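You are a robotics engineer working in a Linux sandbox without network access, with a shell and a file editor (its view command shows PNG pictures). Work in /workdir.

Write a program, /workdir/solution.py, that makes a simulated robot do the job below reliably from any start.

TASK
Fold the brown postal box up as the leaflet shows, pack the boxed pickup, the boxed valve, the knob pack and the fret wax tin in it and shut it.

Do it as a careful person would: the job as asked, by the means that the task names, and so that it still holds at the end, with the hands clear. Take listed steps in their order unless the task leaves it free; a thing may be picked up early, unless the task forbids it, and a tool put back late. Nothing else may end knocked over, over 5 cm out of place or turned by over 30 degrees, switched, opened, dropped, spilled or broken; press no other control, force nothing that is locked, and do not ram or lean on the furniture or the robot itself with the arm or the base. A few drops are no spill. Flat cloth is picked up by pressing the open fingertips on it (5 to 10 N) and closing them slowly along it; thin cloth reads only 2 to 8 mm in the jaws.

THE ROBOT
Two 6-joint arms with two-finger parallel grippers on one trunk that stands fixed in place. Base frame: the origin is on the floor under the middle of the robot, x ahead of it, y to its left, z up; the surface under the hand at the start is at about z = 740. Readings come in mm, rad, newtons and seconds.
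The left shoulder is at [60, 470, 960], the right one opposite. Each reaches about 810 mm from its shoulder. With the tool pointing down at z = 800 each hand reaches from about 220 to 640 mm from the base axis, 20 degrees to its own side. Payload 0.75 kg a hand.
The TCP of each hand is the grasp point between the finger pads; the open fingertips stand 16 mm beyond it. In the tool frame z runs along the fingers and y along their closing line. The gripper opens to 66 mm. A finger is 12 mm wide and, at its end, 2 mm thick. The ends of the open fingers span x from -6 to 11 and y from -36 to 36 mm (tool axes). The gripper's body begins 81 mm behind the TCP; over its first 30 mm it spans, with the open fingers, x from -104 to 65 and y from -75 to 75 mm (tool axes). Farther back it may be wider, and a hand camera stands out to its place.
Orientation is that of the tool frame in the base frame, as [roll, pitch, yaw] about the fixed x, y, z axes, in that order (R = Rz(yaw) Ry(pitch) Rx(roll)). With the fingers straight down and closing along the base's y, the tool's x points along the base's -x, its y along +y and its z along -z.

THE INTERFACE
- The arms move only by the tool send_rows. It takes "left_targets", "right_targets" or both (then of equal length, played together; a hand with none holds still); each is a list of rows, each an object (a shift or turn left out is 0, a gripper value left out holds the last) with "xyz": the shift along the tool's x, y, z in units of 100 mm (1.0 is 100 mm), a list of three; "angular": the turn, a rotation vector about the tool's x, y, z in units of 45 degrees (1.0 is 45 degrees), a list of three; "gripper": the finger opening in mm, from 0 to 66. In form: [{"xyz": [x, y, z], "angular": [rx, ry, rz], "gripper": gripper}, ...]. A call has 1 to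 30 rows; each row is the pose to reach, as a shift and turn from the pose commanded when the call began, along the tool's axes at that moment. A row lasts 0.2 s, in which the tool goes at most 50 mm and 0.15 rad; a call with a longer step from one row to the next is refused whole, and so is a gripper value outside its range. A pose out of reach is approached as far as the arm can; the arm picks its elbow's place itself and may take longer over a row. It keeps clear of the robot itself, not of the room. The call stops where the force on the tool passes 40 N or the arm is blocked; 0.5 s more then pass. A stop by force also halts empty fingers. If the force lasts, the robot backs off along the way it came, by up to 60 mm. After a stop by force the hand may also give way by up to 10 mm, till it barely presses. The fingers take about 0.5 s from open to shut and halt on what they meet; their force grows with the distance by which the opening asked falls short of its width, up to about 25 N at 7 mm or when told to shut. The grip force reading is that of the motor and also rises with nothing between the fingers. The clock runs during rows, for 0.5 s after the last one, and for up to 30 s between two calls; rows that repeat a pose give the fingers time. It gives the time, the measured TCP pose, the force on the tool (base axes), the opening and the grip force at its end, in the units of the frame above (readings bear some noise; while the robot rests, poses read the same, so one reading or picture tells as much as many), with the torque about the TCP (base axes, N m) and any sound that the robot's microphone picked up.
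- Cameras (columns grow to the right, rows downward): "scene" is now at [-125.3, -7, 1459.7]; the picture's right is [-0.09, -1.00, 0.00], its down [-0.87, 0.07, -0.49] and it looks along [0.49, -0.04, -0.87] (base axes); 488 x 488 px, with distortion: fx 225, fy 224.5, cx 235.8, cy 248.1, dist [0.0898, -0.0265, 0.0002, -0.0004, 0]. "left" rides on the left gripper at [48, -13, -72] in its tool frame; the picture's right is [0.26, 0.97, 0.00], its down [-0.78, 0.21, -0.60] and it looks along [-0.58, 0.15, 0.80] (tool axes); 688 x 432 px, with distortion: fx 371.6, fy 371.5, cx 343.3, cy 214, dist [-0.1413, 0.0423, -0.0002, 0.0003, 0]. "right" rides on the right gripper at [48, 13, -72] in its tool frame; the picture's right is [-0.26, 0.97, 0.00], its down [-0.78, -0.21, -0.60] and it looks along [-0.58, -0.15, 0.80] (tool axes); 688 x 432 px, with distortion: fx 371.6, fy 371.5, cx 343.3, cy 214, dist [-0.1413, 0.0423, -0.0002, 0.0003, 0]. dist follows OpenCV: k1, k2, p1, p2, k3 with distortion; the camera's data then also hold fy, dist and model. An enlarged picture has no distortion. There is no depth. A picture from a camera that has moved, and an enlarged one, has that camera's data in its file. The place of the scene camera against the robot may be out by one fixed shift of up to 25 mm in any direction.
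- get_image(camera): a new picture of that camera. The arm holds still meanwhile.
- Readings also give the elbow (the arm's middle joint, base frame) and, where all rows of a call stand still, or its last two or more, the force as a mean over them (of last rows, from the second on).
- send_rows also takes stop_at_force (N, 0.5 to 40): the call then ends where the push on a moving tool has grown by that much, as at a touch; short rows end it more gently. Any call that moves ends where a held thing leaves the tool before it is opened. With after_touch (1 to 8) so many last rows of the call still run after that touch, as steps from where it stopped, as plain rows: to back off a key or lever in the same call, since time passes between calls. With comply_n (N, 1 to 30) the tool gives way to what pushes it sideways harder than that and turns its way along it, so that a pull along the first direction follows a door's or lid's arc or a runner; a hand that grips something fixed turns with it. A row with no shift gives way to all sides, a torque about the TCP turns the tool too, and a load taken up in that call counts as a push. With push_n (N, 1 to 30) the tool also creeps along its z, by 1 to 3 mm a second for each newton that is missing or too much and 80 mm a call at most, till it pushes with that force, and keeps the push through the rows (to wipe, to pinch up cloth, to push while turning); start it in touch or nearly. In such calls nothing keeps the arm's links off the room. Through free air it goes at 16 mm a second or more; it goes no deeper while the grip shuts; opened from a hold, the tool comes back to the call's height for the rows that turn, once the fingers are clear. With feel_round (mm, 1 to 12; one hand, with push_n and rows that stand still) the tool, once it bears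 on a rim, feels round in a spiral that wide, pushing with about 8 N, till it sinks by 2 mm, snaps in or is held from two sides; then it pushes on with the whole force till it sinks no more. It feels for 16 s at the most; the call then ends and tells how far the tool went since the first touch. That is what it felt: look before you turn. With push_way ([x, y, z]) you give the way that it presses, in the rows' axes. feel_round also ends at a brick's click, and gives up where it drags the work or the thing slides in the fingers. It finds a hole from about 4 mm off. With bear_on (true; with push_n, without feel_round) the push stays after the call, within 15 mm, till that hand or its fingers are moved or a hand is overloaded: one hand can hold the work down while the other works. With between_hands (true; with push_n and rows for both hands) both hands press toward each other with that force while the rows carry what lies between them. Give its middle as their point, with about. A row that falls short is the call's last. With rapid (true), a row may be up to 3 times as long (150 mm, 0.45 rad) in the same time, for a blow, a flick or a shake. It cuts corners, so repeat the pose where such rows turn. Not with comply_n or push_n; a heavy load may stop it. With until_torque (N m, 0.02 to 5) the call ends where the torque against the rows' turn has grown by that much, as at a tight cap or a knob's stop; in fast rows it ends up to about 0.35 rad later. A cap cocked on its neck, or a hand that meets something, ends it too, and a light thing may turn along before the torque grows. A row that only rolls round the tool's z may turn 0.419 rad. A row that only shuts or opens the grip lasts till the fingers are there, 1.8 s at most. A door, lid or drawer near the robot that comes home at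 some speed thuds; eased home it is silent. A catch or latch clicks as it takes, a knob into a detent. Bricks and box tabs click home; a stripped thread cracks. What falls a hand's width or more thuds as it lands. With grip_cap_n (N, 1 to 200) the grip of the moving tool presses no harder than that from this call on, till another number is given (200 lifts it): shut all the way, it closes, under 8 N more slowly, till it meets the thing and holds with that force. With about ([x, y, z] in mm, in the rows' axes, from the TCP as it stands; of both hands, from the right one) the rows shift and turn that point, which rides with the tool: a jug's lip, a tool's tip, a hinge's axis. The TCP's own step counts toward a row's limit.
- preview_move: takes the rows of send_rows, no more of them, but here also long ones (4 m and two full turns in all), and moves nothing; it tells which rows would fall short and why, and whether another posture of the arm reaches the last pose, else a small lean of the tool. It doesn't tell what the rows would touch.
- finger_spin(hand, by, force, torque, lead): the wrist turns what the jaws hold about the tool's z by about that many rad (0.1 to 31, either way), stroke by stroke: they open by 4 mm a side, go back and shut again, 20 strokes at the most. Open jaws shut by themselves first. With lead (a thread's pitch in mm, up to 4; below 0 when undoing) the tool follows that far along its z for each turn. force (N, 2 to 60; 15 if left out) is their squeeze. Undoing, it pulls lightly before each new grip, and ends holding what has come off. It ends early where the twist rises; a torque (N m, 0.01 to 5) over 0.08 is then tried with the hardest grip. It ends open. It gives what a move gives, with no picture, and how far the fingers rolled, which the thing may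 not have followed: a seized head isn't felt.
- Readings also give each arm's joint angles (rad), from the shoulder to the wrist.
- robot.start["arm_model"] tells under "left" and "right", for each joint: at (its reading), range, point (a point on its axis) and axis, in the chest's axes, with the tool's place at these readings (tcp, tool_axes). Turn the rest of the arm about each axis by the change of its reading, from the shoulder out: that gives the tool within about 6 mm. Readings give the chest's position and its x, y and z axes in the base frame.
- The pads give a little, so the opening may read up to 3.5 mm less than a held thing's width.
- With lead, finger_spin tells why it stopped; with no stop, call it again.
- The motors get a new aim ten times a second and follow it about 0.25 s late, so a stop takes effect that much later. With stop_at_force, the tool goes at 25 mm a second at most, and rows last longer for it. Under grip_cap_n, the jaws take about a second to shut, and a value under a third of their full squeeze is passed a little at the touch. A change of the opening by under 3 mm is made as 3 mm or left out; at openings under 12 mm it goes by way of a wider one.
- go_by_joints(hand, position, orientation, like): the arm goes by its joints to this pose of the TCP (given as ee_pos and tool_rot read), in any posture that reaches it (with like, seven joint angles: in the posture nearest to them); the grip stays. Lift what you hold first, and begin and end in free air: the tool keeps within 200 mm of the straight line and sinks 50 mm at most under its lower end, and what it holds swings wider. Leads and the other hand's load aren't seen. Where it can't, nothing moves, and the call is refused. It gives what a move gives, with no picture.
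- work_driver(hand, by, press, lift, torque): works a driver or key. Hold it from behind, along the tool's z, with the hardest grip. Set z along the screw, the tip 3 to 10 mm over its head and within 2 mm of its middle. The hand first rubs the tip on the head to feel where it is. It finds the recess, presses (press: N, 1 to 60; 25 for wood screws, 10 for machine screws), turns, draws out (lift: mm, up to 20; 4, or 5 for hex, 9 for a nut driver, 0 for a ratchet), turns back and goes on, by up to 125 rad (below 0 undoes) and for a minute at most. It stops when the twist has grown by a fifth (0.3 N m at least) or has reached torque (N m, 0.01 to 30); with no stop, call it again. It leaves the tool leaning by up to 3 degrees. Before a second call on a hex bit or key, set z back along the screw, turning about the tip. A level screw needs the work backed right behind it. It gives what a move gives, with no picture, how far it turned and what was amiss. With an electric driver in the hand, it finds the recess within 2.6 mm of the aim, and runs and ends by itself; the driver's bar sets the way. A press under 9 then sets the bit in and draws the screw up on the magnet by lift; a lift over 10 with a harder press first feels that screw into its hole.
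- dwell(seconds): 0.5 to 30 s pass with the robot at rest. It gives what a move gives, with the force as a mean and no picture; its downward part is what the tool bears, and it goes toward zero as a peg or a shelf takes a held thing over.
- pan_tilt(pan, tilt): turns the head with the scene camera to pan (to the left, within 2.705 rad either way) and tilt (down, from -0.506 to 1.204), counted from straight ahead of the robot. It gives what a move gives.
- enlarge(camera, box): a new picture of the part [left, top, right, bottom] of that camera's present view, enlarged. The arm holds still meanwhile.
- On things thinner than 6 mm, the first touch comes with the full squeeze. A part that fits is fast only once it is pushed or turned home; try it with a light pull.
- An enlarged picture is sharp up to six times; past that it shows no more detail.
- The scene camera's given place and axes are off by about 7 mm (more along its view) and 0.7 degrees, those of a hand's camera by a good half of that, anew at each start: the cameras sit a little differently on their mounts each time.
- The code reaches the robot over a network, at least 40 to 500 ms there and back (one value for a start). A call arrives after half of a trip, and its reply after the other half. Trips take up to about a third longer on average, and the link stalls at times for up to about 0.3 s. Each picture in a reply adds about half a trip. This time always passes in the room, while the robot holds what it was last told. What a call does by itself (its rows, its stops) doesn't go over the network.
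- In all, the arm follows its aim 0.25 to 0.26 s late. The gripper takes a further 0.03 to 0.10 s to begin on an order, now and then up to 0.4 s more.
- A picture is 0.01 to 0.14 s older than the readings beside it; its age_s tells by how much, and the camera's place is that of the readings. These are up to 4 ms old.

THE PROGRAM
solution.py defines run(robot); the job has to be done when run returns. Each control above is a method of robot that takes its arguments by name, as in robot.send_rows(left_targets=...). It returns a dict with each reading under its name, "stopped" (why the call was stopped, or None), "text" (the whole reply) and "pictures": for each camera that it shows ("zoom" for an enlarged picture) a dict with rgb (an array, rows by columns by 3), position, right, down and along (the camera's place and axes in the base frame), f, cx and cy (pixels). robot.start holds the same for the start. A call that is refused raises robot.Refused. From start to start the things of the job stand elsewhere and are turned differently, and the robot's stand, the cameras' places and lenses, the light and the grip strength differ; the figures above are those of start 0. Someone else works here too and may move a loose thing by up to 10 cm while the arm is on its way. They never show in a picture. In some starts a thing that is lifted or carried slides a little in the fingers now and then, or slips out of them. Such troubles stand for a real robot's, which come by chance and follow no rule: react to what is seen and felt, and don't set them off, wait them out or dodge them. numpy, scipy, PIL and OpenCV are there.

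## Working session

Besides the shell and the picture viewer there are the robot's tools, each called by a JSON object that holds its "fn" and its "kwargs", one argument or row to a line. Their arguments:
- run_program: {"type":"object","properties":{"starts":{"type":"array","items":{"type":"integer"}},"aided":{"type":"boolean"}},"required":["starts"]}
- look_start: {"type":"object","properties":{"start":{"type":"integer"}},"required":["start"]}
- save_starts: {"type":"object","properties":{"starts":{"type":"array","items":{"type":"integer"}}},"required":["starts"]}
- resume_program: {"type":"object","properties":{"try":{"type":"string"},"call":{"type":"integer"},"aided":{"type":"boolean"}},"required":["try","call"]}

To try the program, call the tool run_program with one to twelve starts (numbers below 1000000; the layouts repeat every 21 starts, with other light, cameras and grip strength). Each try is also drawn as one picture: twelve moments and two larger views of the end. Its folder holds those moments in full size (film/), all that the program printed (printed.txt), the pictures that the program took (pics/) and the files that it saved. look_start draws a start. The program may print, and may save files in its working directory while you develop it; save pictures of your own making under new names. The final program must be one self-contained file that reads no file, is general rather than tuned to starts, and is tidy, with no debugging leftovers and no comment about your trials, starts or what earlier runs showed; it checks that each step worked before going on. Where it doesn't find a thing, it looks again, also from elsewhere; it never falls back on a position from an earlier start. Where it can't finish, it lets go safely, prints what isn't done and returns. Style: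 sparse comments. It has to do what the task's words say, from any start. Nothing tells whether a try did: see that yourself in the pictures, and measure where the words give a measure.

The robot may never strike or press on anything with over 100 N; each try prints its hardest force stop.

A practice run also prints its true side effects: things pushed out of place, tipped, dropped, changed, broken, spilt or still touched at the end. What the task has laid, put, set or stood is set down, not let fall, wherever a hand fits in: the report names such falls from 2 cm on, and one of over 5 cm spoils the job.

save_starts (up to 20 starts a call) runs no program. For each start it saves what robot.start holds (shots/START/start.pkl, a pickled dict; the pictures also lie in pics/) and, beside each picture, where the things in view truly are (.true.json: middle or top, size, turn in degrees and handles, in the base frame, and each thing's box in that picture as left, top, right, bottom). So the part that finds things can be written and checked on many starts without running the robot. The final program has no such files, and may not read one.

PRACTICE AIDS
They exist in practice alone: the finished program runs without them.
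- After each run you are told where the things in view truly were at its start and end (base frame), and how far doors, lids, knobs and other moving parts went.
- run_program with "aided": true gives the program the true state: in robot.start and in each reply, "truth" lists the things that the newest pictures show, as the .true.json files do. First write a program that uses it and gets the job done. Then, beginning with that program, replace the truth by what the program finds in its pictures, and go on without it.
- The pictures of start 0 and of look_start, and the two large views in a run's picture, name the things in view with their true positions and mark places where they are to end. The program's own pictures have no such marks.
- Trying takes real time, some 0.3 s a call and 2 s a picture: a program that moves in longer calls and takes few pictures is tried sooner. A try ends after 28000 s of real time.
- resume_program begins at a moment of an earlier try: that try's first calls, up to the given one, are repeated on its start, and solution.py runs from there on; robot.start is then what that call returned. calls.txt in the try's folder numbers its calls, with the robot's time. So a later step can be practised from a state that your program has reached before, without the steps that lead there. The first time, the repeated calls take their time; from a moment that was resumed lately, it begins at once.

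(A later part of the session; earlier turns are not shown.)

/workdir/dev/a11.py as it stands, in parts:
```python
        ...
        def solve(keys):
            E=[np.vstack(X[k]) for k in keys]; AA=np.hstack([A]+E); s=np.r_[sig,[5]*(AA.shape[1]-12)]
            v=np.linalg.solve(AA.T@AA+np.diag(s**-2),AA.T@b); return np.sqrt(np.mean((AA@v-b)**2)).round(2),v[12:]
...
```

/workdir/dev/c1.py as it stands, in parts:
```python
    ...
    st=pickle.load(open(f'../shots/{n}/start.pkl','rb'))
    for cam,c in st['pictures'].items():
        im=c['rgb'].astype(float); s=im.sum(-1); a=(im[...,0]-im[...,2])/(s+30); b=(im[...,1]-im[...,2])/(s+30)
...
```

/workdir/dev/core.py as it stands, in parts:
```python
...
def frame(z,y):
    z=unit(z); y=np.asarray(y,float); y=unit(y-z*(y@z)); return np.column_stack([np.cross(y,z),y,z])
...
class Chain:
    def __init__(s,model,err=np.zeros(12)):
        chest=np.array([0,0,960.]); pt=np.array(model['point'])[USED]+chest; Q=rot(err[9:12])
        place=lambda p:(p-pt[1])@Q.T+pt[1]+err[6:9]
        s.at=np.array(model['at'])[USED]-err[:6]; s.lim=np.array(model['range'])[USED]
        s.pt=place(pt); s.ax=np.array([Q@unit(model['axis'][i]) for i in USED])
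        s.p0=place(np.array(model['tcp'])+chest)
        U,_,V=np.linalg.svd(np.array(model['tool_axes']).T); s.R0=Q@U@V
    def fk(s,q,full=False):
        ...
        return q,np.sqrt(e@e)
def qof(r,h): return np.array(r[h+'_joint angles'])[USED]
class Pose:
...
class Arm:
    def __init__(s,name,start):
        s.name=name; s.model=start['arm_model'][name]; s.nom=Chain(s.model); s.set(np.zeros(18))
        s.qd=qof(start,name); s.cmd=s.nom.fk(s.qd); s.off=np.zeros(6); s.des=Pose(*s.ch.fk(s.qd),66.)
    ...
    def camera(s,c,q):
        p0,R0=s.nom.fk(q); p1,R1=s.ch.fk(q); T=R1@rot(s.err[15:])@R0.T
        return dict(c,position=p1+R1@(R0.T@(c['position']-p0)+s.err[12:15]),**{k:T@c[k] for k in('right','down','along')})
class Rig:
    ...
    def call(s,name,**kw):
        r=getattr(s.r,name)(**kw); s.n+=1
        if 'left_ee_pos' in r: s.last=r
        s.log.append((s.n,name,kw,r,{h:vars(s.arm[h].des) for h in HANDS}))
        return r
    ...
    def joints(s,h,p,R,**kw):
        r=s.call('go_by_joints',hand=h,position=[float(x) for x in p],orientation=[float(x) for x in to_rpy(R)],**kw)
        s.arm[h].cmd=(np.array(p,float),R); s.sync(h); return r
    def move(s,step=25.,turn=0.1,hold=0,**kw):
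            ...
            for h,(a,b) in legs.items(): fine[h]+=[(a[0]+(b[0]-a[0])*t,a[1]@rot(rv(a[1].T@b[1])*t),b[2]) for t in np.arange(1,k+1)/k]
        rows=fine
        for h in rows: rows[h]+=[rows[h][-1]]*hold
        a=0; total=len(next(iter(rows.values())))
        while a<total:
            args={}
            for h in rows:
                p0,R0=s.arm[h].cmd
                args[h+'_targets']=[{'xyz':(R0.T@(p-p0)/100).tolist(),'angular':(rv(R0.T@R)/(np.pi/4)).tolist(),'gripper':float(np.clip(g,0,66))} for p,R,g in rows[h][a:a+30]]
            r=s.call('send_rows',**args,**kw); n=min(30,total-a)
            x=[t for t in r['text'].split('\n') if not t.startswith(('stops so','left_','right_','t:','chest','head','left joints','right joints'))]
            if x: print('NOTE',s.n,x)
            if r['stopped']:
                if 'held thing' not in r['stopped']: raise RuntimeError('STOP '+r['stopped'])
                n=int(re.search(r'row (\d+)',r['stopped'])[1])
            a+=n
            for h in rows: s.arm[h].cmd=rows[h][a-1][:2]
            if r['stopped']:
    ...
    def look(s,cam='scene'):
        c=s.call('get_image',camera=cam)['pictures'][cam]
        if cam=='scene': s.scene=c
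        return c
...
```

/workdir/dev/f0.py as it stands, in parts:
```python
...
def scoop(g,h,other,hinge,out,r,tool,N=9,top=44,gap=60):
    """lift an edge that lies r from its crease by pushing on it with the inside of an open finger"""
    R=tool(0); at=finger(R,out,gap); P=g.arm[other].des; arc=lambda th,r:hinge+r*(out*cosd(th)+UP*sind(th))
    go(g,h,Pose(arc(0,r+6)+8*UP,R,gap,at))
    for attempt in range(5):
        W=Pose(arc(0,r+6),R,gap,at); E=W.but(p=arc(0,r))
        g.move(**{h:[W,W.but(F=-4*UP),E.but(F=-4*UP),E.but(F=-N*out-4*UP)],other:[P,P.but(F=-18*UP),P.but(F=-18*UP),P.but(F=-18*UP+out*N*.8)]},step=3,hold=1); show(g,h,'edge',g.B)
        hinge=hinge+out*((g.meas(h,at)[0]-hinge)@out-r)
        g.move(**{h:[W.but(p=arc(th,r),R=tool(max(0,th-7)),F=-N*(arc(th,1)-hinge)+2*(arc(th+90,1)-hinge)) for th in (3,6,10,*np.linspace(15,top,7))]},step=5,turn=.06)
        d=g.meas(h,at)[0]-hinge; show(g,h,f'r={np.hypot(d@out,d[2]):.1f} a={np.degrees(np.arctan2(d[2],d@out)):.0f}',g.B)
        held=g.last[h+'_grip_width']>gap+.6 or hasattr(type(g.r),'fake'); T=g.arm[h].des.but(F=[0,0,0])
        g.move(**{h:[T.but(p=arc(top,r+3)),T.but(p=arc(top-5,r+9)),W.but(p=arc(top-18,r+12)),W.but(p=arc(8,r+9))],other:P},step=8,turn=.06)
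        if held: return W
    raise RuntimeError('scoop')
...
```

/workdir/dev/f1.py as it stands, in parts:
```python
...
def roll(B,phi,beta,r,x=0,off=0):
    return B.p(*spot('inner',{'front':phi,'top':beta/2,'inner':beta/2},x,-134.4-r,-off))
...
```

View /workdir/pics/m.png

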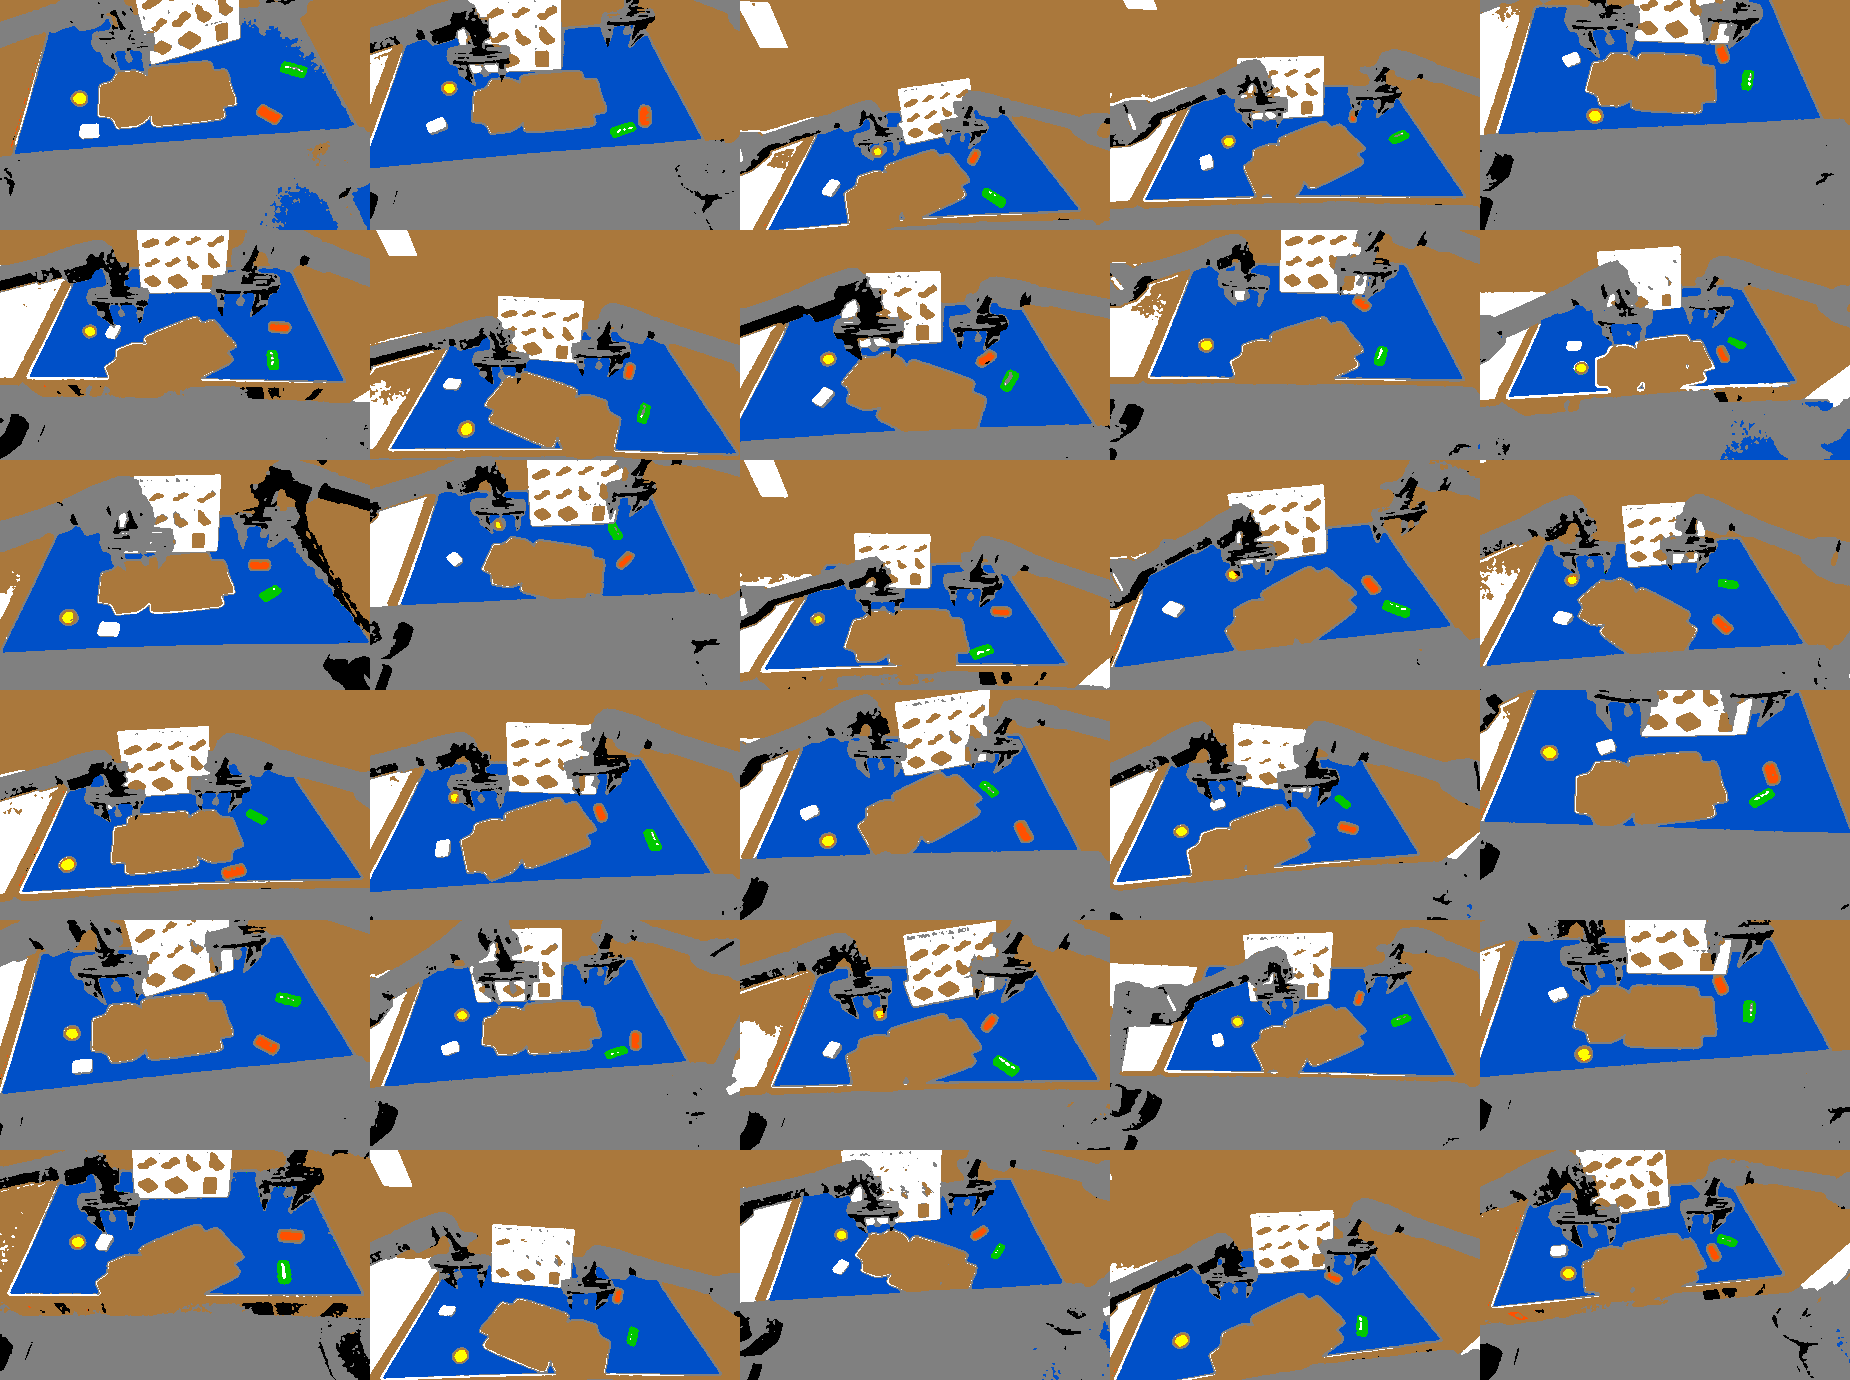

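```bash
cd /workdir/src; cat > p1_arm.py <<'E'
"""Fold the brown postal box as its leaflet shows, pack the four things into it and shut it.

The arms and the scene camera are first calibrated on the outline of the flat blank. One hand then
holds the blank down while the other folds, and each fold is measured before the next one begins.
Lengths are in mm, forces in N, angles of creases and of the hand in degrees.
"""
import copy
import re
from dataclasses import dataclass, field, replace

import cv2
import numpy as np
from scipy.ndimage import map_coordinates
from scipy.spatial.transform import Rotation

HANDS = ('left', 'right')
TABLE = 740.0
UP = np.array([0.0, 0.0, 1.0])
DOWN = np.diag([-1.0, 1.0, -1.0])


class Failed(Exception):
    """A step did not work."""


def sind(a):
    return np.sin(np.radians(a))


def cosd(a):
    return np.cos(np.radians(a))


def unit(v):
    return v / np.linalg.norm(v, axis=-1, keepdims=True)


def rot(vector):
    return cv2.Rodrigues(np.array(vector, float))[0]


def turn_between(a, b):
    return Rotation.from_matrix(a.T @ b).as_rotvec()


# ---------------------------------------------------------------- arms

JOINTS = [0, 1, 3, 4, 5, 6]
STIFFNESS = np.array([135.0, 300.0, 250.0, 60.0, 60.0, 14.0])
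# Likely size of an arm's errors: joint zeros, shift and turn of its base, shift and turn of its camera.
ARM_ERRORS = np.repeat([0.03, 0.03, 6.0, 0.01, 4.0, 0.006], 3)


def joints(reply, hand):
    return np.array(reply[hand + '_joint angles'])[JOINTS]


@dataclass
class Pose:
    """The point `at` of the tool lies at `p` and pushes with `push`."""
    p: np.ndarray
    R: np.ndarray
    grip: float
    at: np.ndarray = (0.0, 0.0, 0.0)
    push: np.ndarray = (0.0, 0.0, 0.0)

    def __post_init__(self):
        self.p, self.at, self.push = (np.array(v, float) for v in (self.p, self.at, self.push))

    @property
    def tcp(self):
        return self.p - self.R @ self.at

    def but(self, shift=0.0, **changes):
        pose = replace(self, **changes)
        pose.p = pose.p + shift
        return pose

    def slack(self, shift=0.0, **changes):
        return self.but(shift, push=np.zeros(3), **changes)

    def toward(self, other, t):
        return Pose(self.p + (other.p - self.p) * t, self.R @ rot(turn_between(self.R, other.R) * t),
                    self.grip + (other.grip - self.grip) * t, other.at, self.push + (other.push - self.push) * t)


class Chain:
    def __init__(self, model, chest, errors):
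        points, tilt = np.array(model['point'])[JOINTS] + chest, rot(errors[9:12])
        shift = points[1] - tilt @ points[1] + errors[6:9]
        left, _, right = np.linalg.svd(np.array(model['tool_axes']).T)
        self.zero = np.array(model['at'])[JOINTS] - errors[:6]
        self.limits = np.array(model['range'])[JOINTS].T
        self.points = points @ tilt.T + shift
        self.axes = unit(np.array(model['axis'])[JOINTS]) @ tilt.T
        self.tcp = tilt @ (np.array(model['tcp']) + chest) + shift
        self.tool = tilt @ left @ right

    def links(self, q):
        R, t, points, axes = np.eye(3), np.zeros(3), [], []
        for axis, point, angle in zip(self.axes, self.points, q - self.zero):
            points.append(R @ point + t)
            axes.append(R @ axis)
            R = R @ rot(axis * angle)
            t = points[-1] - R @ point
        return R @ self.tcp + t, R @ self.tool, np.array(points), np.array(axes)

    def forward(self, q):
        return self.links(q)[:2]

    def jacobian(self, q):
        p, R, points, axes = self.links(q)
        return p, R, np.hstack([np.cross(axes, p - points), axes]).T

    def inverse(self, p, R, q):
        weight = np.repeat([1.0, 200.0], 3)
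        for _ in range(40):
            at, axes, J = self.jacobian(q)
            miss = np.r_[p - at, axes @ turn_between(axes, R)] * weight
            if miss @ miss < 1e-4:
                break
            J = J * weight[:, None]
            step = np.linalg.solve(J.T @ J + np.eye(6) * (1 + 0.02 * min(miss @ miss, 1e4)), J.T @ miss)
            q = np.clip(q + step * min(1, 0.5 / np.abs(step).max()), *self.limits)
        return q, np.linalg.norm(miss)


class Arm:
    """Turns true poses and pushes into commands, allowing for calibration, joint friction and softness."""

    def __init__(self, hand, start):
        self.hand, self.model, self.chest = hand, start['arm_model'][hand], np.array(start['chest position'])
        self.errors = np.zeros(len(ARM_ERRORS))
        self.read = self.true = Chain(self.model, self.chest, self.errors)
        self.q, self.lead = joints(start, hand), np.zeros(6)
        self.command = self.read.forward(self.q)
        self.pose = Pose(*self.command, 66.0)

    def calibrate(self, errors):
        self.errors, self.true = errors, Chain(self.model, self.chest, errors)
        self.pose = Pose(*self.true.forward(self.q), self.pose.grip)

    def friction_band(self, q):
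        p, _, points, axes = self.read.links(q)

        def lever(joint, point):
            return np.cross(point - points[joint], -UP) @ axes[joint] / 1000

        palm = (points[4] + p) / 2
        sag = np.array([0, 0, 0, -0.06 * lever(3, palm), -0.045 * lever(4, palm), 0])
        shoulder = 0.0205 + 0.07 * lever(1, points[2]) + 0.013 * lever(1, points[4])
        return sag - [0.0037, shoulder, 0.0137, 0.002, 0.0036, 0.006], sag + [0.0027, -0.0012, 0.001, 0.005, 0.0043, 0.003]

    def aim(self, pose):
        q, miss = self.true.inverse(pose.tcp, pose.R, self.q)
        if miss > 3:
            raise Failed(f'the {self.hand} hand cannot reach {pose.p.round()}')
        self.lead = np.clip(self.lead + 8 * (q - self.q), *self.friction_band(q))
        self.q, self.pose = q, pose
        torque = self.true.jacobian(q)[2].T @ np.r_[pose.push, np.cross(pose.R @ pose.at, pose.push)] / 1000
        return Pose(*self.read.forward(q + self.lead + torque / STIFFNESS), pose.grip)

    def posture(self, pose):
        """Joint angles that reach a pose with the elbow up and the wrist unflipped, and the miss that remains."""
        way = pose.tcp - 200 * pose.R[:, 2] - self.true.points[1]
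        waist = np.arctan2(way[1], way[0]) * np.sign(self.true.axes[0, 2])
        found = [self.true.inverse(pose.tcp, pose.R, np.array([waist, 0.5, 1.3, 0, 1.2, roll])) for roll in (0, 1.6, -1.6)]
        return min(found, key=lambda f: f[1] + abs(f[0][3]) + 5 * (f[0][4] < 0))

    def camera(self, given, q):
        (read_p, read_R), (p, R) = self.read.forward(q), self.true.forward(q)
        eye = p + R @ (read_R.T @ (given[0] - read_p) + self.errors[12:15])
        return eye, given[1] @ (R @ rot(self.errors[15:]) @ read_R.T).T


class Rig:
    def __init__(self, robot):
        self.robot, self.last, self.heard = robot, robot.start, []
        self.arms = {hand: Arm(hand, robot.start) for hand in HANDS}
        self.scene, self.scene_errors = None, np.zeros(6)

    def call(self, name, **arguments):
        try:
            reply = getattr(self.robot, name)(**arguments)
        except self.robot.Refused as refusal:
            raise Failed(f'{name} was refused: {refusal}') from refusal
        if 'left_ee_pos' in reply:
            self.last = reply
        self.heard += re.findall('click|thud', ''.join(re.findall('heard:.*', reply['text'])))
        return reply

    def pose(self, hand):
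        return self.arms[hand].pose

    def tip(self, hand):
        """Where the point of the tool that was last steered has got to."""
        p, R = self.arms[hand].true.forward(joints(self.last, hand))
        return p + R @ self.pose(hand).at

    def opening(self, hand):
        return self.last[hand + '_grip_width']

    def wait(self, seconds):
        self.call('dwell', seconds=seconds)

    def anchor(self, hand, p, R):
        """Command a pose outright: rows count from the commanded pose, which is unknown at first and after a stop."""
        self.call('go_by_joints', hand=hand, position=p.tolist(), like=list(self.last[hand + '_joint angles']),
                  orientation=Rotation.from_matrix(R).as_euler('xyz').tolist())
        self.arms[hand].command = p, R

    def settle(self, hand):
        arm = self.arms[hand]
        arm.q = joints(self.last, hand)
        arm.pose = arm.pose.slack(p=self.tip(hand), R=arm.true.forward(arm.q)[1])
        arm.lead = np.clip(arm.read.inverse(*arm.command, arm.q)[0] - arm.q, *arm.friction_band(arm.q))

    def plan(self, ways, step, turn):
        rows = {hand: [Pose(*self.arms[hand].command, self.pose(hand).grip)] for hand in ways}
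        for i in range(max(map(len, ways.values()))):
            legs = {}
            for hand, way in ways.items():
                now, goal = self.pose(hand), way[min(i, len(way) - 1)]
                legs[hand] = now.but(p=now.tcp + now.R @ goal.at, at=goal.at), goal
            for t in self.fractions(legs.values(), step, turn):
                hops = {hand: (rows[hand][-1], self.arms[hand].aim(a.toward(b, t))) for hand, (a, b) in legs.items()}
                for u in self.fractions(hops.values(), 48, 0.145):
                    for hand, (a, b) in hops.items():
                        rows[hand].append(a.toward(b, u))
        return {hand: row[1:] for hand, row in rows.items()}

    @staticmethod
    def fractions(legs, step, turn):
        count = max(max(1, np.linalg.norm(b.p - a.p) / step, np.linalg.norm(turn_between(a.R, b.R)) / turn,
                        np.linalg.norm(b.push - a.push) / 6) for a, b in legs)
        return np.linspace(0, 1, int(np.ceil(count - 1e-6)) + 1)[1:]

    def move(self, ways, step=25.0, turn=0.1, hold=0):
        """Take each hand in `ways` through its pose or list of poses, in rows of at most `step` mm and `turn` rad."""
        before = copy.deepcopy(self.arms)
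        try:
            rows = self.plan({hand: way if isinstance(way, list) else [way] for hand, way in ways.items()}, step, turn)
        except Failed:
            self.arms = before
            raise
        rows = {hand: row + row[-1:] * hold for hand, row in rows.items()}
        while any(rows.values()):
            targets = {}
            for hand, row in rows.items():
                p, R = self.arms[hand].command
                targets[hand + '_targets'] = [
                    {'xyz': (R.T @ (pose.p - p) / 100).tolist(), 'gripper': float(np.clip(pose.grip, 0, 66)),
                     'angular': (turn_between(R, pose.R) / (np.pi / 4)).tolist()} for pose in row[:30]]
            reply = self.call('send_rows', **targets)
            trouble = reply['stopped'] or ''.join(re.findall('.*out of reach.*', reply['text']))
            if trouble:
                self.regain()
                raise Failed(trouble)
            for hand, row in rows.items():
                self.arms[hand].command, rows[hand] = (row[:30][-1].p, row[:30][-1].R), row[30:]

    def regain(self):
        for hand, arm in self.arms.items():
            p, R = arm.read.forward(joints(self.last, hand))
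            self.anchor(hand, p + 8 * UP, R)
            self.settle(hand)

    def transit(self, goals, **options):
        """Swing to far poses by the joints."""
        ends = {}
        for hand, goal in goals.items():
            ends[hand], miss = self.arms[hand].posture(goal)
            if miss > 2:
                raise Failed(f'the {hand} hand cannot reach {goal.p.round()}')
        count = max(int(np.abs(q - self.arms[hand].q).max() / 0.07) + 2 for hand, q in ends.items())
        self.move({hand: [Pose(*self.arms[hand].true.forward(q), goal.grip)
                          for q in np.linspace(self.arms[hand].q, ends[hand], count)[1:-1]] + [goal]
                   for hand, goal in goals.items()}, step=36, turn=0.125, **options)

    def look(self, hand):
        view = View(self.call('get_image', camera=hand)['pictures'][hand], joints(self.last, hand))
        view.camera = self.arms[hand].camera(view.given, view.q)
        return view

    def overlook(self, points):
        """An enlarged scene picture that takes in these points."""
        pixels = self.scene.project(points, corrected(self.scene.given, self.scene_errors))
        middle, half = (pixels.min(0) + pixels.max(0)) / 2, np.ptp(pixels, axis=0).max() / 2
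        size = np.array(self.scene.labels.shape[::-1])
        half = np.clip(half, size.min() / 12, size.min() / 2)
        middle = np.clip(middle, half, size - half)
        box = np.r_[middle - half, middle + half].round().astype(int).tolist()
        view = View(self.call('enlarge', camera='scene', box=box)['pictures']['zoom'])
        view.camera = corrected(view.given, self.scene_errors)
        return view

E
cat > p2_things.py <<'E'

# ---------------------------------------------------------------- things

CARD = 2.9
SIDE, EAR, FRONT, ROLL, BACK, LID, FLAP = 96.6, 78.2, 81.6, 134.4, 81.7, 134.7, 287.5


@dataclass
class Part:
    """A slab with a convex outline. It lies `way` from the point `crease` of the fold that joins it to `parent`."""
    outline: list
    thick: float = CARD
    parent: object = None
    crease: tuple = (0, 0)
    way: tuple = (0, 1)

    def __post_init__(self):
        flat = np.c_[self.outline, np.zeros(len(self.outline))]
        self.corners, self.middle = np.vstack([flat, flat + self.thick * UP]), flat.mean(0) + self.thick / 2 * UP
        rim = []
        for a, b in zip(flat, np.roll(flat, -1, 0)):
            length, along = np.linalg.norm(b - a), unit(b - a)
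            out = np.cross(along, UP) * np.sign(np.cross(along, UP) @ (a - self.middle))
            rim += [(a + along * s + self.thick / 2 * UP, along, out) for s in np.arange(2.5, length - 2, 3.0)]
        self.rim = np.array(rim).transpose(1, 0, 2)


def blank():
    """The panels in box axes: X across, away from the robot, Y toward the lid, Z up."""
    def whole(*half):
        return list(half) + [(-x, y) for x, y in half[::-1]]

    parts = {
        'base': Part(whole((SIDE, -FRONT), (SIDE, BACK))),
        'front': Part(whole((98, -FRONT), (98, -ROLL)), CARD, 'base', (0, -FRONT), (0, -1)),
        'top': Part(whole((94.5, -ROLL), (94.2, -141.4)), CARD, 'front', (0, -ROLL), (0, -1)),
        'inner': Part(whole((94.2, -141.4), (91.7, -193.4), (72, -193.4), (70, -196.3), (38, -196.3), (36, -193.4)),
                      CARD, 'top', (0, -141.4), (0, -1)),
        'back': Part(whole((99.3, BACK), (99.3, LID)), CARD, 'base', (0, BACK)),
        'lid': Part(whole((92.4, LID), (92.4, FLAP)), CARD, 'back', (0, LID)),
        'flap': Part(whole((87, FLAP), (75, 332.1)), CARD, 'lid', (0, FLAP))}
    side = np.array([(SIDE, -EAR), (149.7, -EAR), (149.7, EAR), (SIDE, EAR)])
    ear = np.array([(99.3, EAR), (148, EAR), (148, 118), (137, 138.3), (99.3, 138.3)])
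    wing = np.array([(92.4, 140.6), (100.3, 141.9), (109.6, 148.2), (118.9, 158.3), (127.9, 172.5), (136.6, 189.7),
                     (136.6, 263.2), (92.4, 280.4)])
    for sx in (-1, 1):
        parts['side', sx] = Part(side * (sx, 1), CARD, 'base', (sx * SIDE, 0), (sx, 0))
        parts['wing', sx] = Part(wing * (sx, 1), CARD, 'lid', (sx * 91.8, 0), (sx, 0))
        for sy in (-1, 1):
            parts['ear', sx, sy] = Part(ear * (sx, sy), CARD, ('side', sx), (0, sy * EAR), (0, sy))
    return parts


@dataclass
class Thing:
    name: str
    parts: dict
    tints: tuple
    xy: np.ndarray = (450.0, 0.0)
    yaw: float = 0.0
    angles: dict = field(default_factory=dict)

    def __post_init__(self):
        self.xy = np.array(self.xy, float)
        self.origin, self.R = np.r_[self.xy, TABLE], rot(self.yaw * UP)
        self.R[:, 0] *= np.sign(self.R[0, 0])

    def but(self, angles=None, **changes):
        return replace(self, angles={**self.angles, **(angles or {})}, **changes)

    def p(self, x, y, z):
        return self.origin + self.d(x, y, z)

    def d(self, x, y, z):
        return self.R @ np.array([x, y, z], float)

    def local(self, p):
        return (p - self.origin) @ self.R

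    def placed(self):
        """For each part, the turn and shift from its flat place in the thing's axes to the base frame."""
        places = {None: (self.R, self.origin)}
        for name, part in self.parts.items():
            (R, t), (u, v), crease = places[part.parent], part.way, np.r_[part.crease, CARD / 2]
            fold = rot(np.radians(self.angles.get(name, 0)) * np.array([v, -u, 0]))
            places[name] = R @ fold, t + R @ (crease - fold @ crease)
        return {name: places[name] for name in self.parts}

    def corners(self):
        return [self.parts[name].corners @ R.T + t for name, (R, t) in self.placed().items()]


class Box(Thing):
    @property
    def hands(self):
        """The hand at the front wall's end and the hand at the lid's end."""
        return ('right', 'left') if np.cos(self.yaw) > 0 else ('left', 'right')

    def spot(self, panel, angles, x, y, z=CARD / 2):
        R, t = self.but(angles).placed()[panel]
        return R @ np.array([x, y, z], float) + t

    def tool(self, spin, lean, tilt=0):
        """The hand's camera side bears `spin` from +Y toward +X; the wrist leans to it and tilts to the next quarter."""
        M = self.R @ rot([0, 0, -np.radians(spin)]) @ rot([0, np.radians(tilt), 0]) @ rot([-np.radians(lean), 0, 0])
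        return tool_axes(-M[:, 2], M[:, 1])


def tool_axes(z, x):
    return np.column_stack([x, np.cross(z, x), z])


def block(length, width, height):
    return {'body': Part(np.array([(1, 1), (-1, 1), (-1, -1), (1, -1)]) * (length / 2, width / 2), height)}


def disc(width, height):
    return {'body': Part([(width / 2 * cosd(a), width / 2 * sind(a)) for a in range(0, 360, 15)], height)}

E
cat > p3_see.py <<'E'

# ---------------------------------------------------------------- sight

MAT, BROWN, GREY, YELLOW, ORANGE, TEAL, WHITE, UNSEEN = range(8)
# Red and green less blue, as parts of the three colours' sum.
TINTS = np.array([(-0.145, -0.065), (0.155, 0.09), (0, 0.01), (0.4, 0.32), (0.42, 0.16), (-0.15, 0.025)], np.float32)
CELL = 2.0
GRID = np.stack(np.meshgrid(np.arange(100, 950, CELL), np.arange(-720, 720, CELL), [TABLE]), -1)[:, :, 0]
SCENE_ERRORS = np.repeat([20.0, 0.015], 3)


def corrected(camera, errors):
    return camera[0] + errors[:3], camera[1] @ rot(errors[3:]).T


def sample(image, pixels, outside):
    index = np.moveaxis(pixels[..., ::-1], -1, 0)
    return map_coordinates(image, index, order=int(image.dtype == np.float32), cval=outside)


def cells(points):
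    return (points[..., :2] - GRID[0, 0, :2]) / CELL


def cast(points, eye):
    """Where the lines of sight through these points meet the table."""
    return eye + (points - eye) * (eye[2] - TABLE) / np.maximum(eye[2] - points[..., 2:], 10)


def raster(solids):
    image = np.zeros(GRID.shape[:2], np.uint8)
    for points in solids:
        cv2.fillConvexPoly(image, cv2.convexHull((cells(points) * 16).astype(np.int32)), 1, shift=4)
    return image


def shadow(thing, eye):
    return raster([cast(corners, eye) for corners in thing.corners()])


class View:
    """A picture sorted into colours. A camera is its place and a matrix with the rows right, down and along."""

    def __init__(self, picture, q=None):
        self.picture, self.q, self.f = picture, q, picture['f']
        self.camera = self.given = np.array(picture['position']), np.array([picture[k] for k in ('right', 'down', 'along')])
        rgb = cv2.GaussianBlur(picture['rgb'].astype(np.float32), (0, 0), 0.8)
        light = rgb.sum(-1)
        self.tint = (rgb[..., :2] - rgb[..., 2:]) / (light[..., None] + 30)
        blue = (self.tint[..., 0] < -0.09) & (self.tint[..., 1] < -0.03) & (light > 120)
        mat_light = 250
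        if blue.sum() > 2000:
            self.tint -= 0.6 * (np.median(self.tint[blue], 0) - TINTS[MAT])
            mat_light = np.median(light[blue])
        self.labels = ((self.tint[..., None, :] - TINTS) ** 2).sum(-1).argmin(-1).astype(np.uint8)
        self.labels[(self.labels == GREY) & (light > 1.35 * mat_light)] = WHITE
        self.labels[light < 0.3 * mat_light] = UNSEEN

    def project(self, points, camera):
        seen, lens = (points - camera[0]) @ camera[1].T, self.picture
        x, y = np.moveaxis(seen[..., :2] / np.maximum(seen[..., 2:], 1), -1, 0)
        k1, k2, p1, p2, k3 = lens.get('dist', np.zeros(5))
        r2 = np.minimum(x * x + y * y, 2.5)
        k = 1 + r2 * (k1 + r2 * (k2 + r2 * k3))
        x, y = x * k + 2 * p1 * x * y + p2 * (r2 + 2 * x * x), y * k + p1 * (r2 + 2 * y * y) + 2 * p2 * x * y
        pixels = np.stack([self.f * x + lens['cx'], lens.get('fy', self.f) * y + lens['cy']], -1)
        return np.where(seen[..., 2:] > 20, pixels, -1e3)

    def flat(self):
        """The colours as a map of the table."""
        return sample(self.labels, self.project(GRID, self.camera), UNSEEN)


def search(view, thing, turns, within, ground=MAT):
    """The turn and place where the thing's shape best covers its colour amid the ground's, and a score of up to 2."""
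    flat, eye, best = view.flat(), view.camera[0], (-np.inf, thing)
    evidence = (flat == thing.tints[0]).astype(np.float32) - (flat == ground)
    for turn in turns:
        turned = thing.but(yaw=thing.yaw + np.radians(turn))
        inside = shadow(turned, eye)
        around = cv2.dilate(inside, np.ones((15, 15), np.uint8)) - cv2.dilate(inside, np.ones((3, 3), np.uint8))
        x, y, w, h = cv2.boundingRect(inside + around)
        pattern = (inside / inside.sum() - around / around.sum())[y:y + h, x:x + w].astype(np.float32)
        corner = np.maximum(np.array([x, y]) - int(within / CELL), 0)
        part = evidence[corner[1]:y + h + int(within / CELL), corner[0]:x + w + int(within / CELL)]
        _, score, _, at = cv2.minMaxLoc(cv2.matchTemplate(part, pattern, cv2.TM_CCORR))
        if score > best[0]:
            best = score, turned.but(xy=thing.xy + (corner + at - (x, y)) * CELL)
    return best


def outline(thing, eye):
    """Points of the thing's outline as seen from the eye: part, place on it, place, direction and outward normal."""
    found = []
    for index, (name, (R, t)) in enumerate(thing.placed().items()):
        part = thing.parts[name]
        (points, along, out), local_eye = part.rim, (eye - t) @ R
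        sight = points - local_eye
        points = points - np.outer(np.sign(sight[:, 2] * (sight * out).sum(1)), UP * part.thick / 2)
        normal = unit(np.cross(points - local_eye, along))
        normal *= np.sign(((points - part.middle) * normal).sum(1, keepdims=True))
        found.append((np.full(len(points), index), points, points @ R.T + t, along @ R.T, normal @ R.T))
    found = [np.concatenate(column) for column in zip(*found)]
    bare = sample(shadow(thing, eye), cells(cast(found[2] + 3.5 * found[4], eye)), 1) == 0
    return [column[bare] for column in found]


def edges(view, camera, thing, reach, ground):
    """Pair outline points with colour edges up to `reach` pixels off; an edge is given as its plane of sight."""
    eye, axes = camera
    index, local, points, along, normal = outline(thing, eye)
    pixel = normal * np.linalg.norm(points - eye, axis=1, keepdims=True) / view.f
    offsets = np.arange(-reach - 4, reach + 4.1, 0.5)
    pixels = view.project(points[:, None] + pixel[:, None] * offsets[:, None], camera)
    labels = sample(view.labels, pixels, UNSEEN)
    tint = np.stack([sample(view.tint[..., i], pixels, 0) for i in (0, 1)], -1)
    change = np.maximum((tint[:, 7:-9] - tint[:, 9:-7]) @ unit(TINTS[min(thing.tints)] - TINTS[ground]), 0)
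    offsets = offsets[8:-8]
    merit = change * (np.isin(labels[:, :-16], thing.tints) & (labels[:, 16:] == ground)) / (1 + (offsets / reach) ** 2)
    near = np.clip(merit.argmax(1)[:, None] + np.arange(-4, 5), 0, len(offsets) - 1)
    weight = np.take_along_axis(change, near, 1) ** 2 + 1e-12
    seen = points + pixel * ((weight * offsets[near]).sum(1) / weight.sum(1))[:, None]
    good = merit.max(1) > 0.008
    return index[good], local[good], view.f * unit(np.cross(seen - eye, along))[good] @ axes.T


def adjust(model, views, spread, reaches, x=None, ground=MAT):
    """Fit x, where model(x) gives a thing and the views' cameras, to the edges. Gives x, its deviation and the misses."""
    def misses(x):
        thing, cameras = model(x)
        R, t = map(np.array, zip(*thing.placed().values()))
        sights = [(np.einsum('nij,nj->ni', R[index], local) + t[index] - eye) @ axes.T
                  for (index, local, _), (eye, axes) in zip(pairs, cameras)]
        return np.concatenate([(unit(sight) * pair[2]).sum(1) for sight, pair in zip(sights, pairs)])

    x = np.zeros(len(spread)) if x is None else x
    for reach in reaches:
        thing, cameras = model(x)
        pairs = [edges(view, camera, thing, reach, ground) for view, camera in zip(views, cameras)]
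        miss, scale = misses(x), max(0.6, reach / 5)
        J = np.stack([(misses(x + step) - miss) / step.sum() for step in np.diag(spread * 1e-3)], 1)
        step = np.zeros(len(x))
        for _ in range(8):
            weight = 1 / (1 + ((miss + J @ step) / scale) ** 2) ** 1.5 / scale ** 2 / 6
            H = J.T @ (J * weight[:, None]) + np.diag(spread ** -2.0)
            step = -np.linalg.solve(H, J.T @ (weight * miss) + x / spread ** 2)
        x = x + step
    return x, np.sqrt(np.diag(np.linalg.inv(H))), np.abs(misses(x))

E
python3 - <<'E'
import json
for n in range(20):
    t=json.load(open(f'/workdir/shots/{n}/pics/000_scene.true.json'))['things']
    print(max(abs(x.get('now',0)) for x in t),end=' ')
import pickle
s=pickle.load(open('/workdir/shots/0/start.pkl','rb'))
print(s['arm_model']['left']['axis'][0],s['arm_model']['right']['axis'][0],s['chest position'],type(s['left_joint angles']))
log=pickle.load(open('/workdir/runs/037_start0/log.pkl','rb'))
for l in log:
    if l[1]=='enlarge': print(l[2],{k:v for k,v in l[3]['pictures']['zoom'].items() if k!='rgb'},list(l[3])); print(l[3]['text'][:300]); break
print(log[3][3]['text'])
E
grep -h "NOTE\|ERR" ../runs/03[2-7]_start0/printed.txt | cut -c1-260 | sort -u -k3 | head -20
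```

```text
0 0 0 0 0 0 0 0 0 0 0 0 0 0 0 0 0 0 0 0 [0.0, 0.0, -1.0] [0.0, 0.0, 1.0] [-0.1, -0.0, 960.0] <class 'list'>
{'camera': 'scene', 'box': [201, 205, 288, 291]} {'position': array([-111.3,    0. , 1473.8]), 'right': array([-3.e-04, -1.e+00,  1.e-04]), 'down': array([-7.847e-01,  2.000e-04, -6.199e-01]), 'along': array([ 6.199e-01, -2.000e-04, -7.847e-01]), 'f': 1266.8, 'cx': 195.3, 'cy': 244.5, 'age_s': 0.105} ['stopped', 'text', '5.63 times; it has an f, cx and cy of its own', 'truth', 'pictures']
5.63 times; it has an f, cx and cy of its own
t: 823.8
left_ee_pos: [434.2, 171.0, 868.3]
left_tool_rot: [-2.906, -0.009, -3.1]
left_ft_force: [4.1, -3.5, -2.2]
left_torque: [-0.09, -0.02, 0.02]
left_grip_width: 53.8
left_grasp_force: 0.1
left_joint angles: [0.593, 0.457, 0.0, 1.6, 0.237, 0.963, 0.511]
left_elbow: [213.9, 366.0, 1202.9]
right_ee_pos: [379.9, -126.8, 811.3]
right_tool_rot: [2.184, 0.0, 3.121]
right_ft_force: [-4.1, -3.4, 3.9]
right_torque: [-0.12, -0.1, -0.06]
right_grip_width: 0.0
right_grasp_force: 19.5
right_joint angles: [0.517, 0.557, 0.0, 2.042, 1.658, 0.784, -0.892]
right_elbow: [242.1, -367.0, 1183.1]
right joints allow a turn about the tool's z of: [3.84, -2.094]
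chest position: [-0.1, -0.0, 960.0]
chest axes: [[1.0, 0.0, 0.0], [0.0, 1.0, 0.0], [0.0, 0.0, 1.0]]
head pan, tilt: [0.0, 0.902]
ERR scoop
NOTE 173 ['heard: click, click']
```

```bash
cd /workdir/dev; cat > lib.py <<'E'
import glob,pickle,json,sys
for _f in sorted(glob.glob('/workdir/src/p[0-9]*.py')): exec(compile(open(_f).read(),_f,'exec'))
np.set_printoptions(precision=1,suppress=True,linewidth=190)
def shot(n):
    s=pickle.load(open(f'/workdir/shots/{n}/start.pkl','rb')); s['truth']=json.load(open(f'/workdir/shots/{n}/pics/000_scene.true.json'))['things']; return s
exec(open('/workdir/src/dbg0.py').read())
E
cat > ../src/dbg0.py <<'E'
SHORT={'left side':'Ls','right side':'Rs','left front ear':'Lfe','right front ear':'Rfe','left back ear':'Lbe','right back ear':'Rbe','front wall':'fw','wall top':'wt','inner wall':'iw','back wall':'bw','lid':'lid','left lid wing':'Lw','right lid wing':'Rw','lid flap':'fl'}
def truth(r): return {t['name'].replace('brown postal box ',''):t for t in r.get('truth',[])}
def true_box(th):
    b=th['brown postal box']; loc={'left side':(-96.6,0),'right side':(96.6,0),'front wall':(0,-81.6),'back wall':(0,81.7)}
    if all(abs(th[k]['now'])<2 for k in('back wall','lid') if k in th): loc.update({'lid':(0,134.7),'lid flap':(0,287.5),'left lid wing':(-91.8,211.4),'right lid wing':(91.8,211.4)})
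    A=np.array([(0,0)]+[v for k,v in loc.items() if k in th]); Z=np.array([b['centre'][:2]]+[th[k]['pivot'][:2] for k in loc if k in th])
    a,z=(A-A.mean(0))@[1,1j],(Z-Z.mean(0))@[1,1j]; yaw=np.angle((z*a.conj()).sum()) if len(A)>1 else np.radians(b['yaw']); s=1 if np.cos(yaw)>0 else -1
    names={'front wall':'front','wall top':'top','inner wall':'inner','back wall':'back','lid':'lid','lid flap':'flap'}
    for n,sx in (('left',-s),('right',s)): names.update({n+' side':('side',sx),n+' lid wing':('wing',sx),n+' front ear':('ear',sx,-1),n+' back ear':('ear',sx,1)})
    return Box('box',blank(),(BROWN,),Z.mean(0)-rot([0,0,yaw])[:2,:2]@A.mean(0),yaw,{v:th[k]['now'] for k,v in names.items() if k in th})
def nm(k): return k if isinstance(k,str) else k[0][0]+''.join('-+'[s>0] for s in k[1:])
E
cat > choose.py <<'E'
exec(open('lib.py').read())
rng=np.random.default_rng(1); S=[shot(n) for n in range(20)]; boxes=[true_box(truth(s)) for s in S]
HULL=np.array([(x,y,z) for xs,ys,zs in (((-28,28),(-77,77),(-81,-125)),((-111,),(-22,22),(-94,-150)),((66,),(-24,24),(-68,-95)),((0,),(-36,36),(16,))) for x in xs for y in ys for z in zs],float)
D={}
for h,yaw in (('left',0),('right',np.pi)):
    a=Arm(h,S[0]); v=View(S[0]['pictures'][h]); p,R=a.read.forward(joints(S[0],h))
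    dark=np.mean([s['pictures'][h]['rgb'].mean(-1)<75 for s in S],0)>.8; dark=cv2.dilate(dark.astype(np.uint8),np.ones((17,17),np.uint8))
    D[h]=(a,v,R.T@(v.given[0]-p),v.given[1]@R,dark,Box('f',blank(),(1,),(420,0),yaw))
def pose(h,c): B=D[h][5]; return Pose(B.p(*c[:3]),B.tool(*c[3:]),66)
sig=np.r_[ARM_ERRORS]; steps=np.diag(sig*1e-3); pert={}
for h in D:
    pert[h]=[]
    for e in np.r_[np.zeros((1,18)),steps]: a=Arm(h,S[0]); a.calibrate(e); pert[h].append(a)
def info(h,q):
    a,v,o,M,dark,_=D[h]; p,R=a.read.forward(q); given=(p+R@o,M@R.T); cams=[x.camera(given,q) for x in pert[h]]; out=[]
    for B in boxes:
        i,l,P,T,N=outline(B,given[0]); ok=(sample(dark,v.project(P,given),1)==0)&(P[:,0]>290); P,N=P[ok],N[ok]@given[1].T
        r=np.array([v.f*(unit((P-e)@A.T)*N).sum(1) for e,A in cams]); J=((r[1:]-r[0])/1e-3).T
        H=J.T@J/.6**2/10; out.append(H@np.linalg.inv(np.eye(18)+H/3e4))
    return np.array(out)
work=[(100,-45,10,180,35,0),(-130,-45,10,180,24,0),(0,190,5,-90,0,40),(0,-50,5,-90,0,43),(0,300,5,-90,5,0),(0,300,5,-90,0,42),(100,90,20,0,38,0),(-100,90,20,0,25,0),(-47,-100,58,-90,0,68),(0,150,120,-90,0,-20),(100,400,10,-60,0,18),(-100,400,10,0,18,0),(60,40,20,-90,-9,6)]
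work=[w if w[3]!=180 else (w[0],60,10,0,w[4],0) for w in work]
G={}
for h in D:
    Js=[]
    for w in work:
        q,e=D[h][0].posture(pose(h,w)); t=np.array([(lambda p,R:p+16*R[:,2])(*a.true.forward(q)) for a in pert[h]]); Js.append(((t[1:]-t[0])/1e-3).T)
    J=np.vstack(Js); G[h]=J.T@J/len(work)
C=[];I=[]
while len(C)<500:
    c=(10*rng.integers(-14,12),10*rng.integers(-12,33),10*rng.choice([7,8,10,13,17,22]),15*rng.integers(-9,4),10*rng.integers(-3,6),10*rng.integers(-3,7)); qs={}
    for h in D:
        P=pose(h,c); q,e=D[h][0].posture(P); H=P.tcp+HULL@P.R.T
        if e>1 or q[1]>1.0 or q[2]<.75 or abs(q[4])<.35 or abs(q[3])>1.7 or abs(q[5])>2.4 or H[:,2].min()<795 or H[:,0].max()>570 or np.maximum(H[:,0]-182,H[:,2]-833).min()<55 or np.degrees(np.arccos(-P.R[2,2]))>65: break
        qs[h]=q
    else: C.append((c,qs)); I.append([info(h,qs[h]) for h in D])
pickle.dump((C,np.array(I),np.array([G[h] for h in D])),open('/tmp/cand.pkl','wb'))
E
time python3 choose.py; cat > choose2.py <<'E'
import pickle,numpy as np
np.set_printoptions(precision=2,suppress=True,linewidth=190)
C,I,G=pickle.load(open('/tmp/cand.pkl','rb'))
def sd(H): return np.sqrt(np.einsum('...hlij,hji->...hl',np.linalg.inv(H+np.eye(18)),G))
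for n in (6,8,10):
    pick=[]
    for it in range(n*3):
        if len(pick)==n: pick.pop(0)
        c=(sd(I[pick].sum(0)+I)**4).mean((1,2)); c[pick]=1e9; pick.append(int(c.argmin()))
    s=sd(I[pick].sum(0)); print(n,s.mean(),s.max())
    for k in pick: print('   ',tuple(map(int,C[k][0])),C[k][1]['left'])
E
python3 choose2.py
```

```text
6 0.4973239828998114 0.6893513817179094
    (-30, -40, 100, 30, 40, -10) [ 0.8   0.84  1.17  0.81  0.93 -1.78]
    (-90, 280, 100, -90, 0, 60) [ 0.06  0.36  2.41  1.42  1.06 -1.14]
    (-120, 110, 130, -45, -30, -20) [ 1.05  0.81  1.07 -0.16  1.86  0.36]
    (20, 0, 220, -135, 40, 30) [ 1.14  0.82  0.85 -0.85  1.37  2.25]
    (50, 240, 130, 45, 0, -30) [ 0.44  0.28  1.96  0.42  0.43 -2.26]
    (-140, -30, 170, -45, 40, 0) [ 1.26  0.39  1.71 -0.67  0.5   0.98]
8 0.35816354187102717 0.5006429979047269
    (-60, -100, 130, -90, 0, 60) [ 0.92  0.76  1.41  1.52  0.55 -0.3 ]
    (-90, 280, 100, -90, 0, 60) [ 0.06  0.36  2.41  1.42  1.06 -1.14]
    (-50, 220, 80, -90, 50, 20) [ 0.92  0.34  2.45  0.88 -0.67  0.11]
    (-90, 120, 100, -120, 10, -30) [ 1.    0.81  1.14 -0.2   1.7   1.5 ]
    (50, 240, 130, 45, 0, -30) [ 0.44  0.28  1.96  0.42  0.43 -2.26]
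    (-90, 190, 130, -15, 10, -30) [ 1.02  0.15  2.19 -0.81  0.63  0.29]
    (-40, 240, 130, 0, 20, 60) [ 0.32  0.8   1.34  0.66  1.88 -1.14]
    (30, 270, 100, 45, -10, 10) [ 0.57  0.54  1.57 -0.23  1.18 -1.7 ]
10 0.30493808890602186 0.45633526134568675
    (0, -80, 130, 0, 30, 0) [ 0.9   0.96  0.75  0.37  1.04 -0.8 ]
    (-130, 100, 220, -105, -10, 60) [ 0.73  0.04  2.26  1.64  0.66 -0.44]
    (-90, 120, 100, -120, 10, -30) [ 1.    0.81  1.14 -0.2   1.7   1.5 ]
    (-40, -90, 220, -120, -20, 40) [0.92 0.67 1.08 0.6  0.83 1.03]
    (30, 320, 80, -30, 50, 20) [-0.01  0.49  2.1   1.36  0.91 -2.  ]
    (-100, 250, 100, 0, 0, -20) [ 0.85  0.11  2.3  -0.51  0.55 -0.3 ]
    (-40, 240, 130, 0, 20, 60) [ 0.32  0.8   1.34  0.66  1.88 -1.14]
    (30, 270, 100, 45, -10, 10) [ 0.57  0.54  1.57 -0.23  1.18 -1.7 ]
    (-50, 220, 80, -90, 50, 20) [ 0.92  0.34  2.45  0.88 -0.67  0.11]
    (-30, 320, 100, -90, -10, 50) [-0.    0.45  2.04  0.96  1.16 -0.73]
real	1m36.683s
user	1m34.288s
sys	0m0.444s
```

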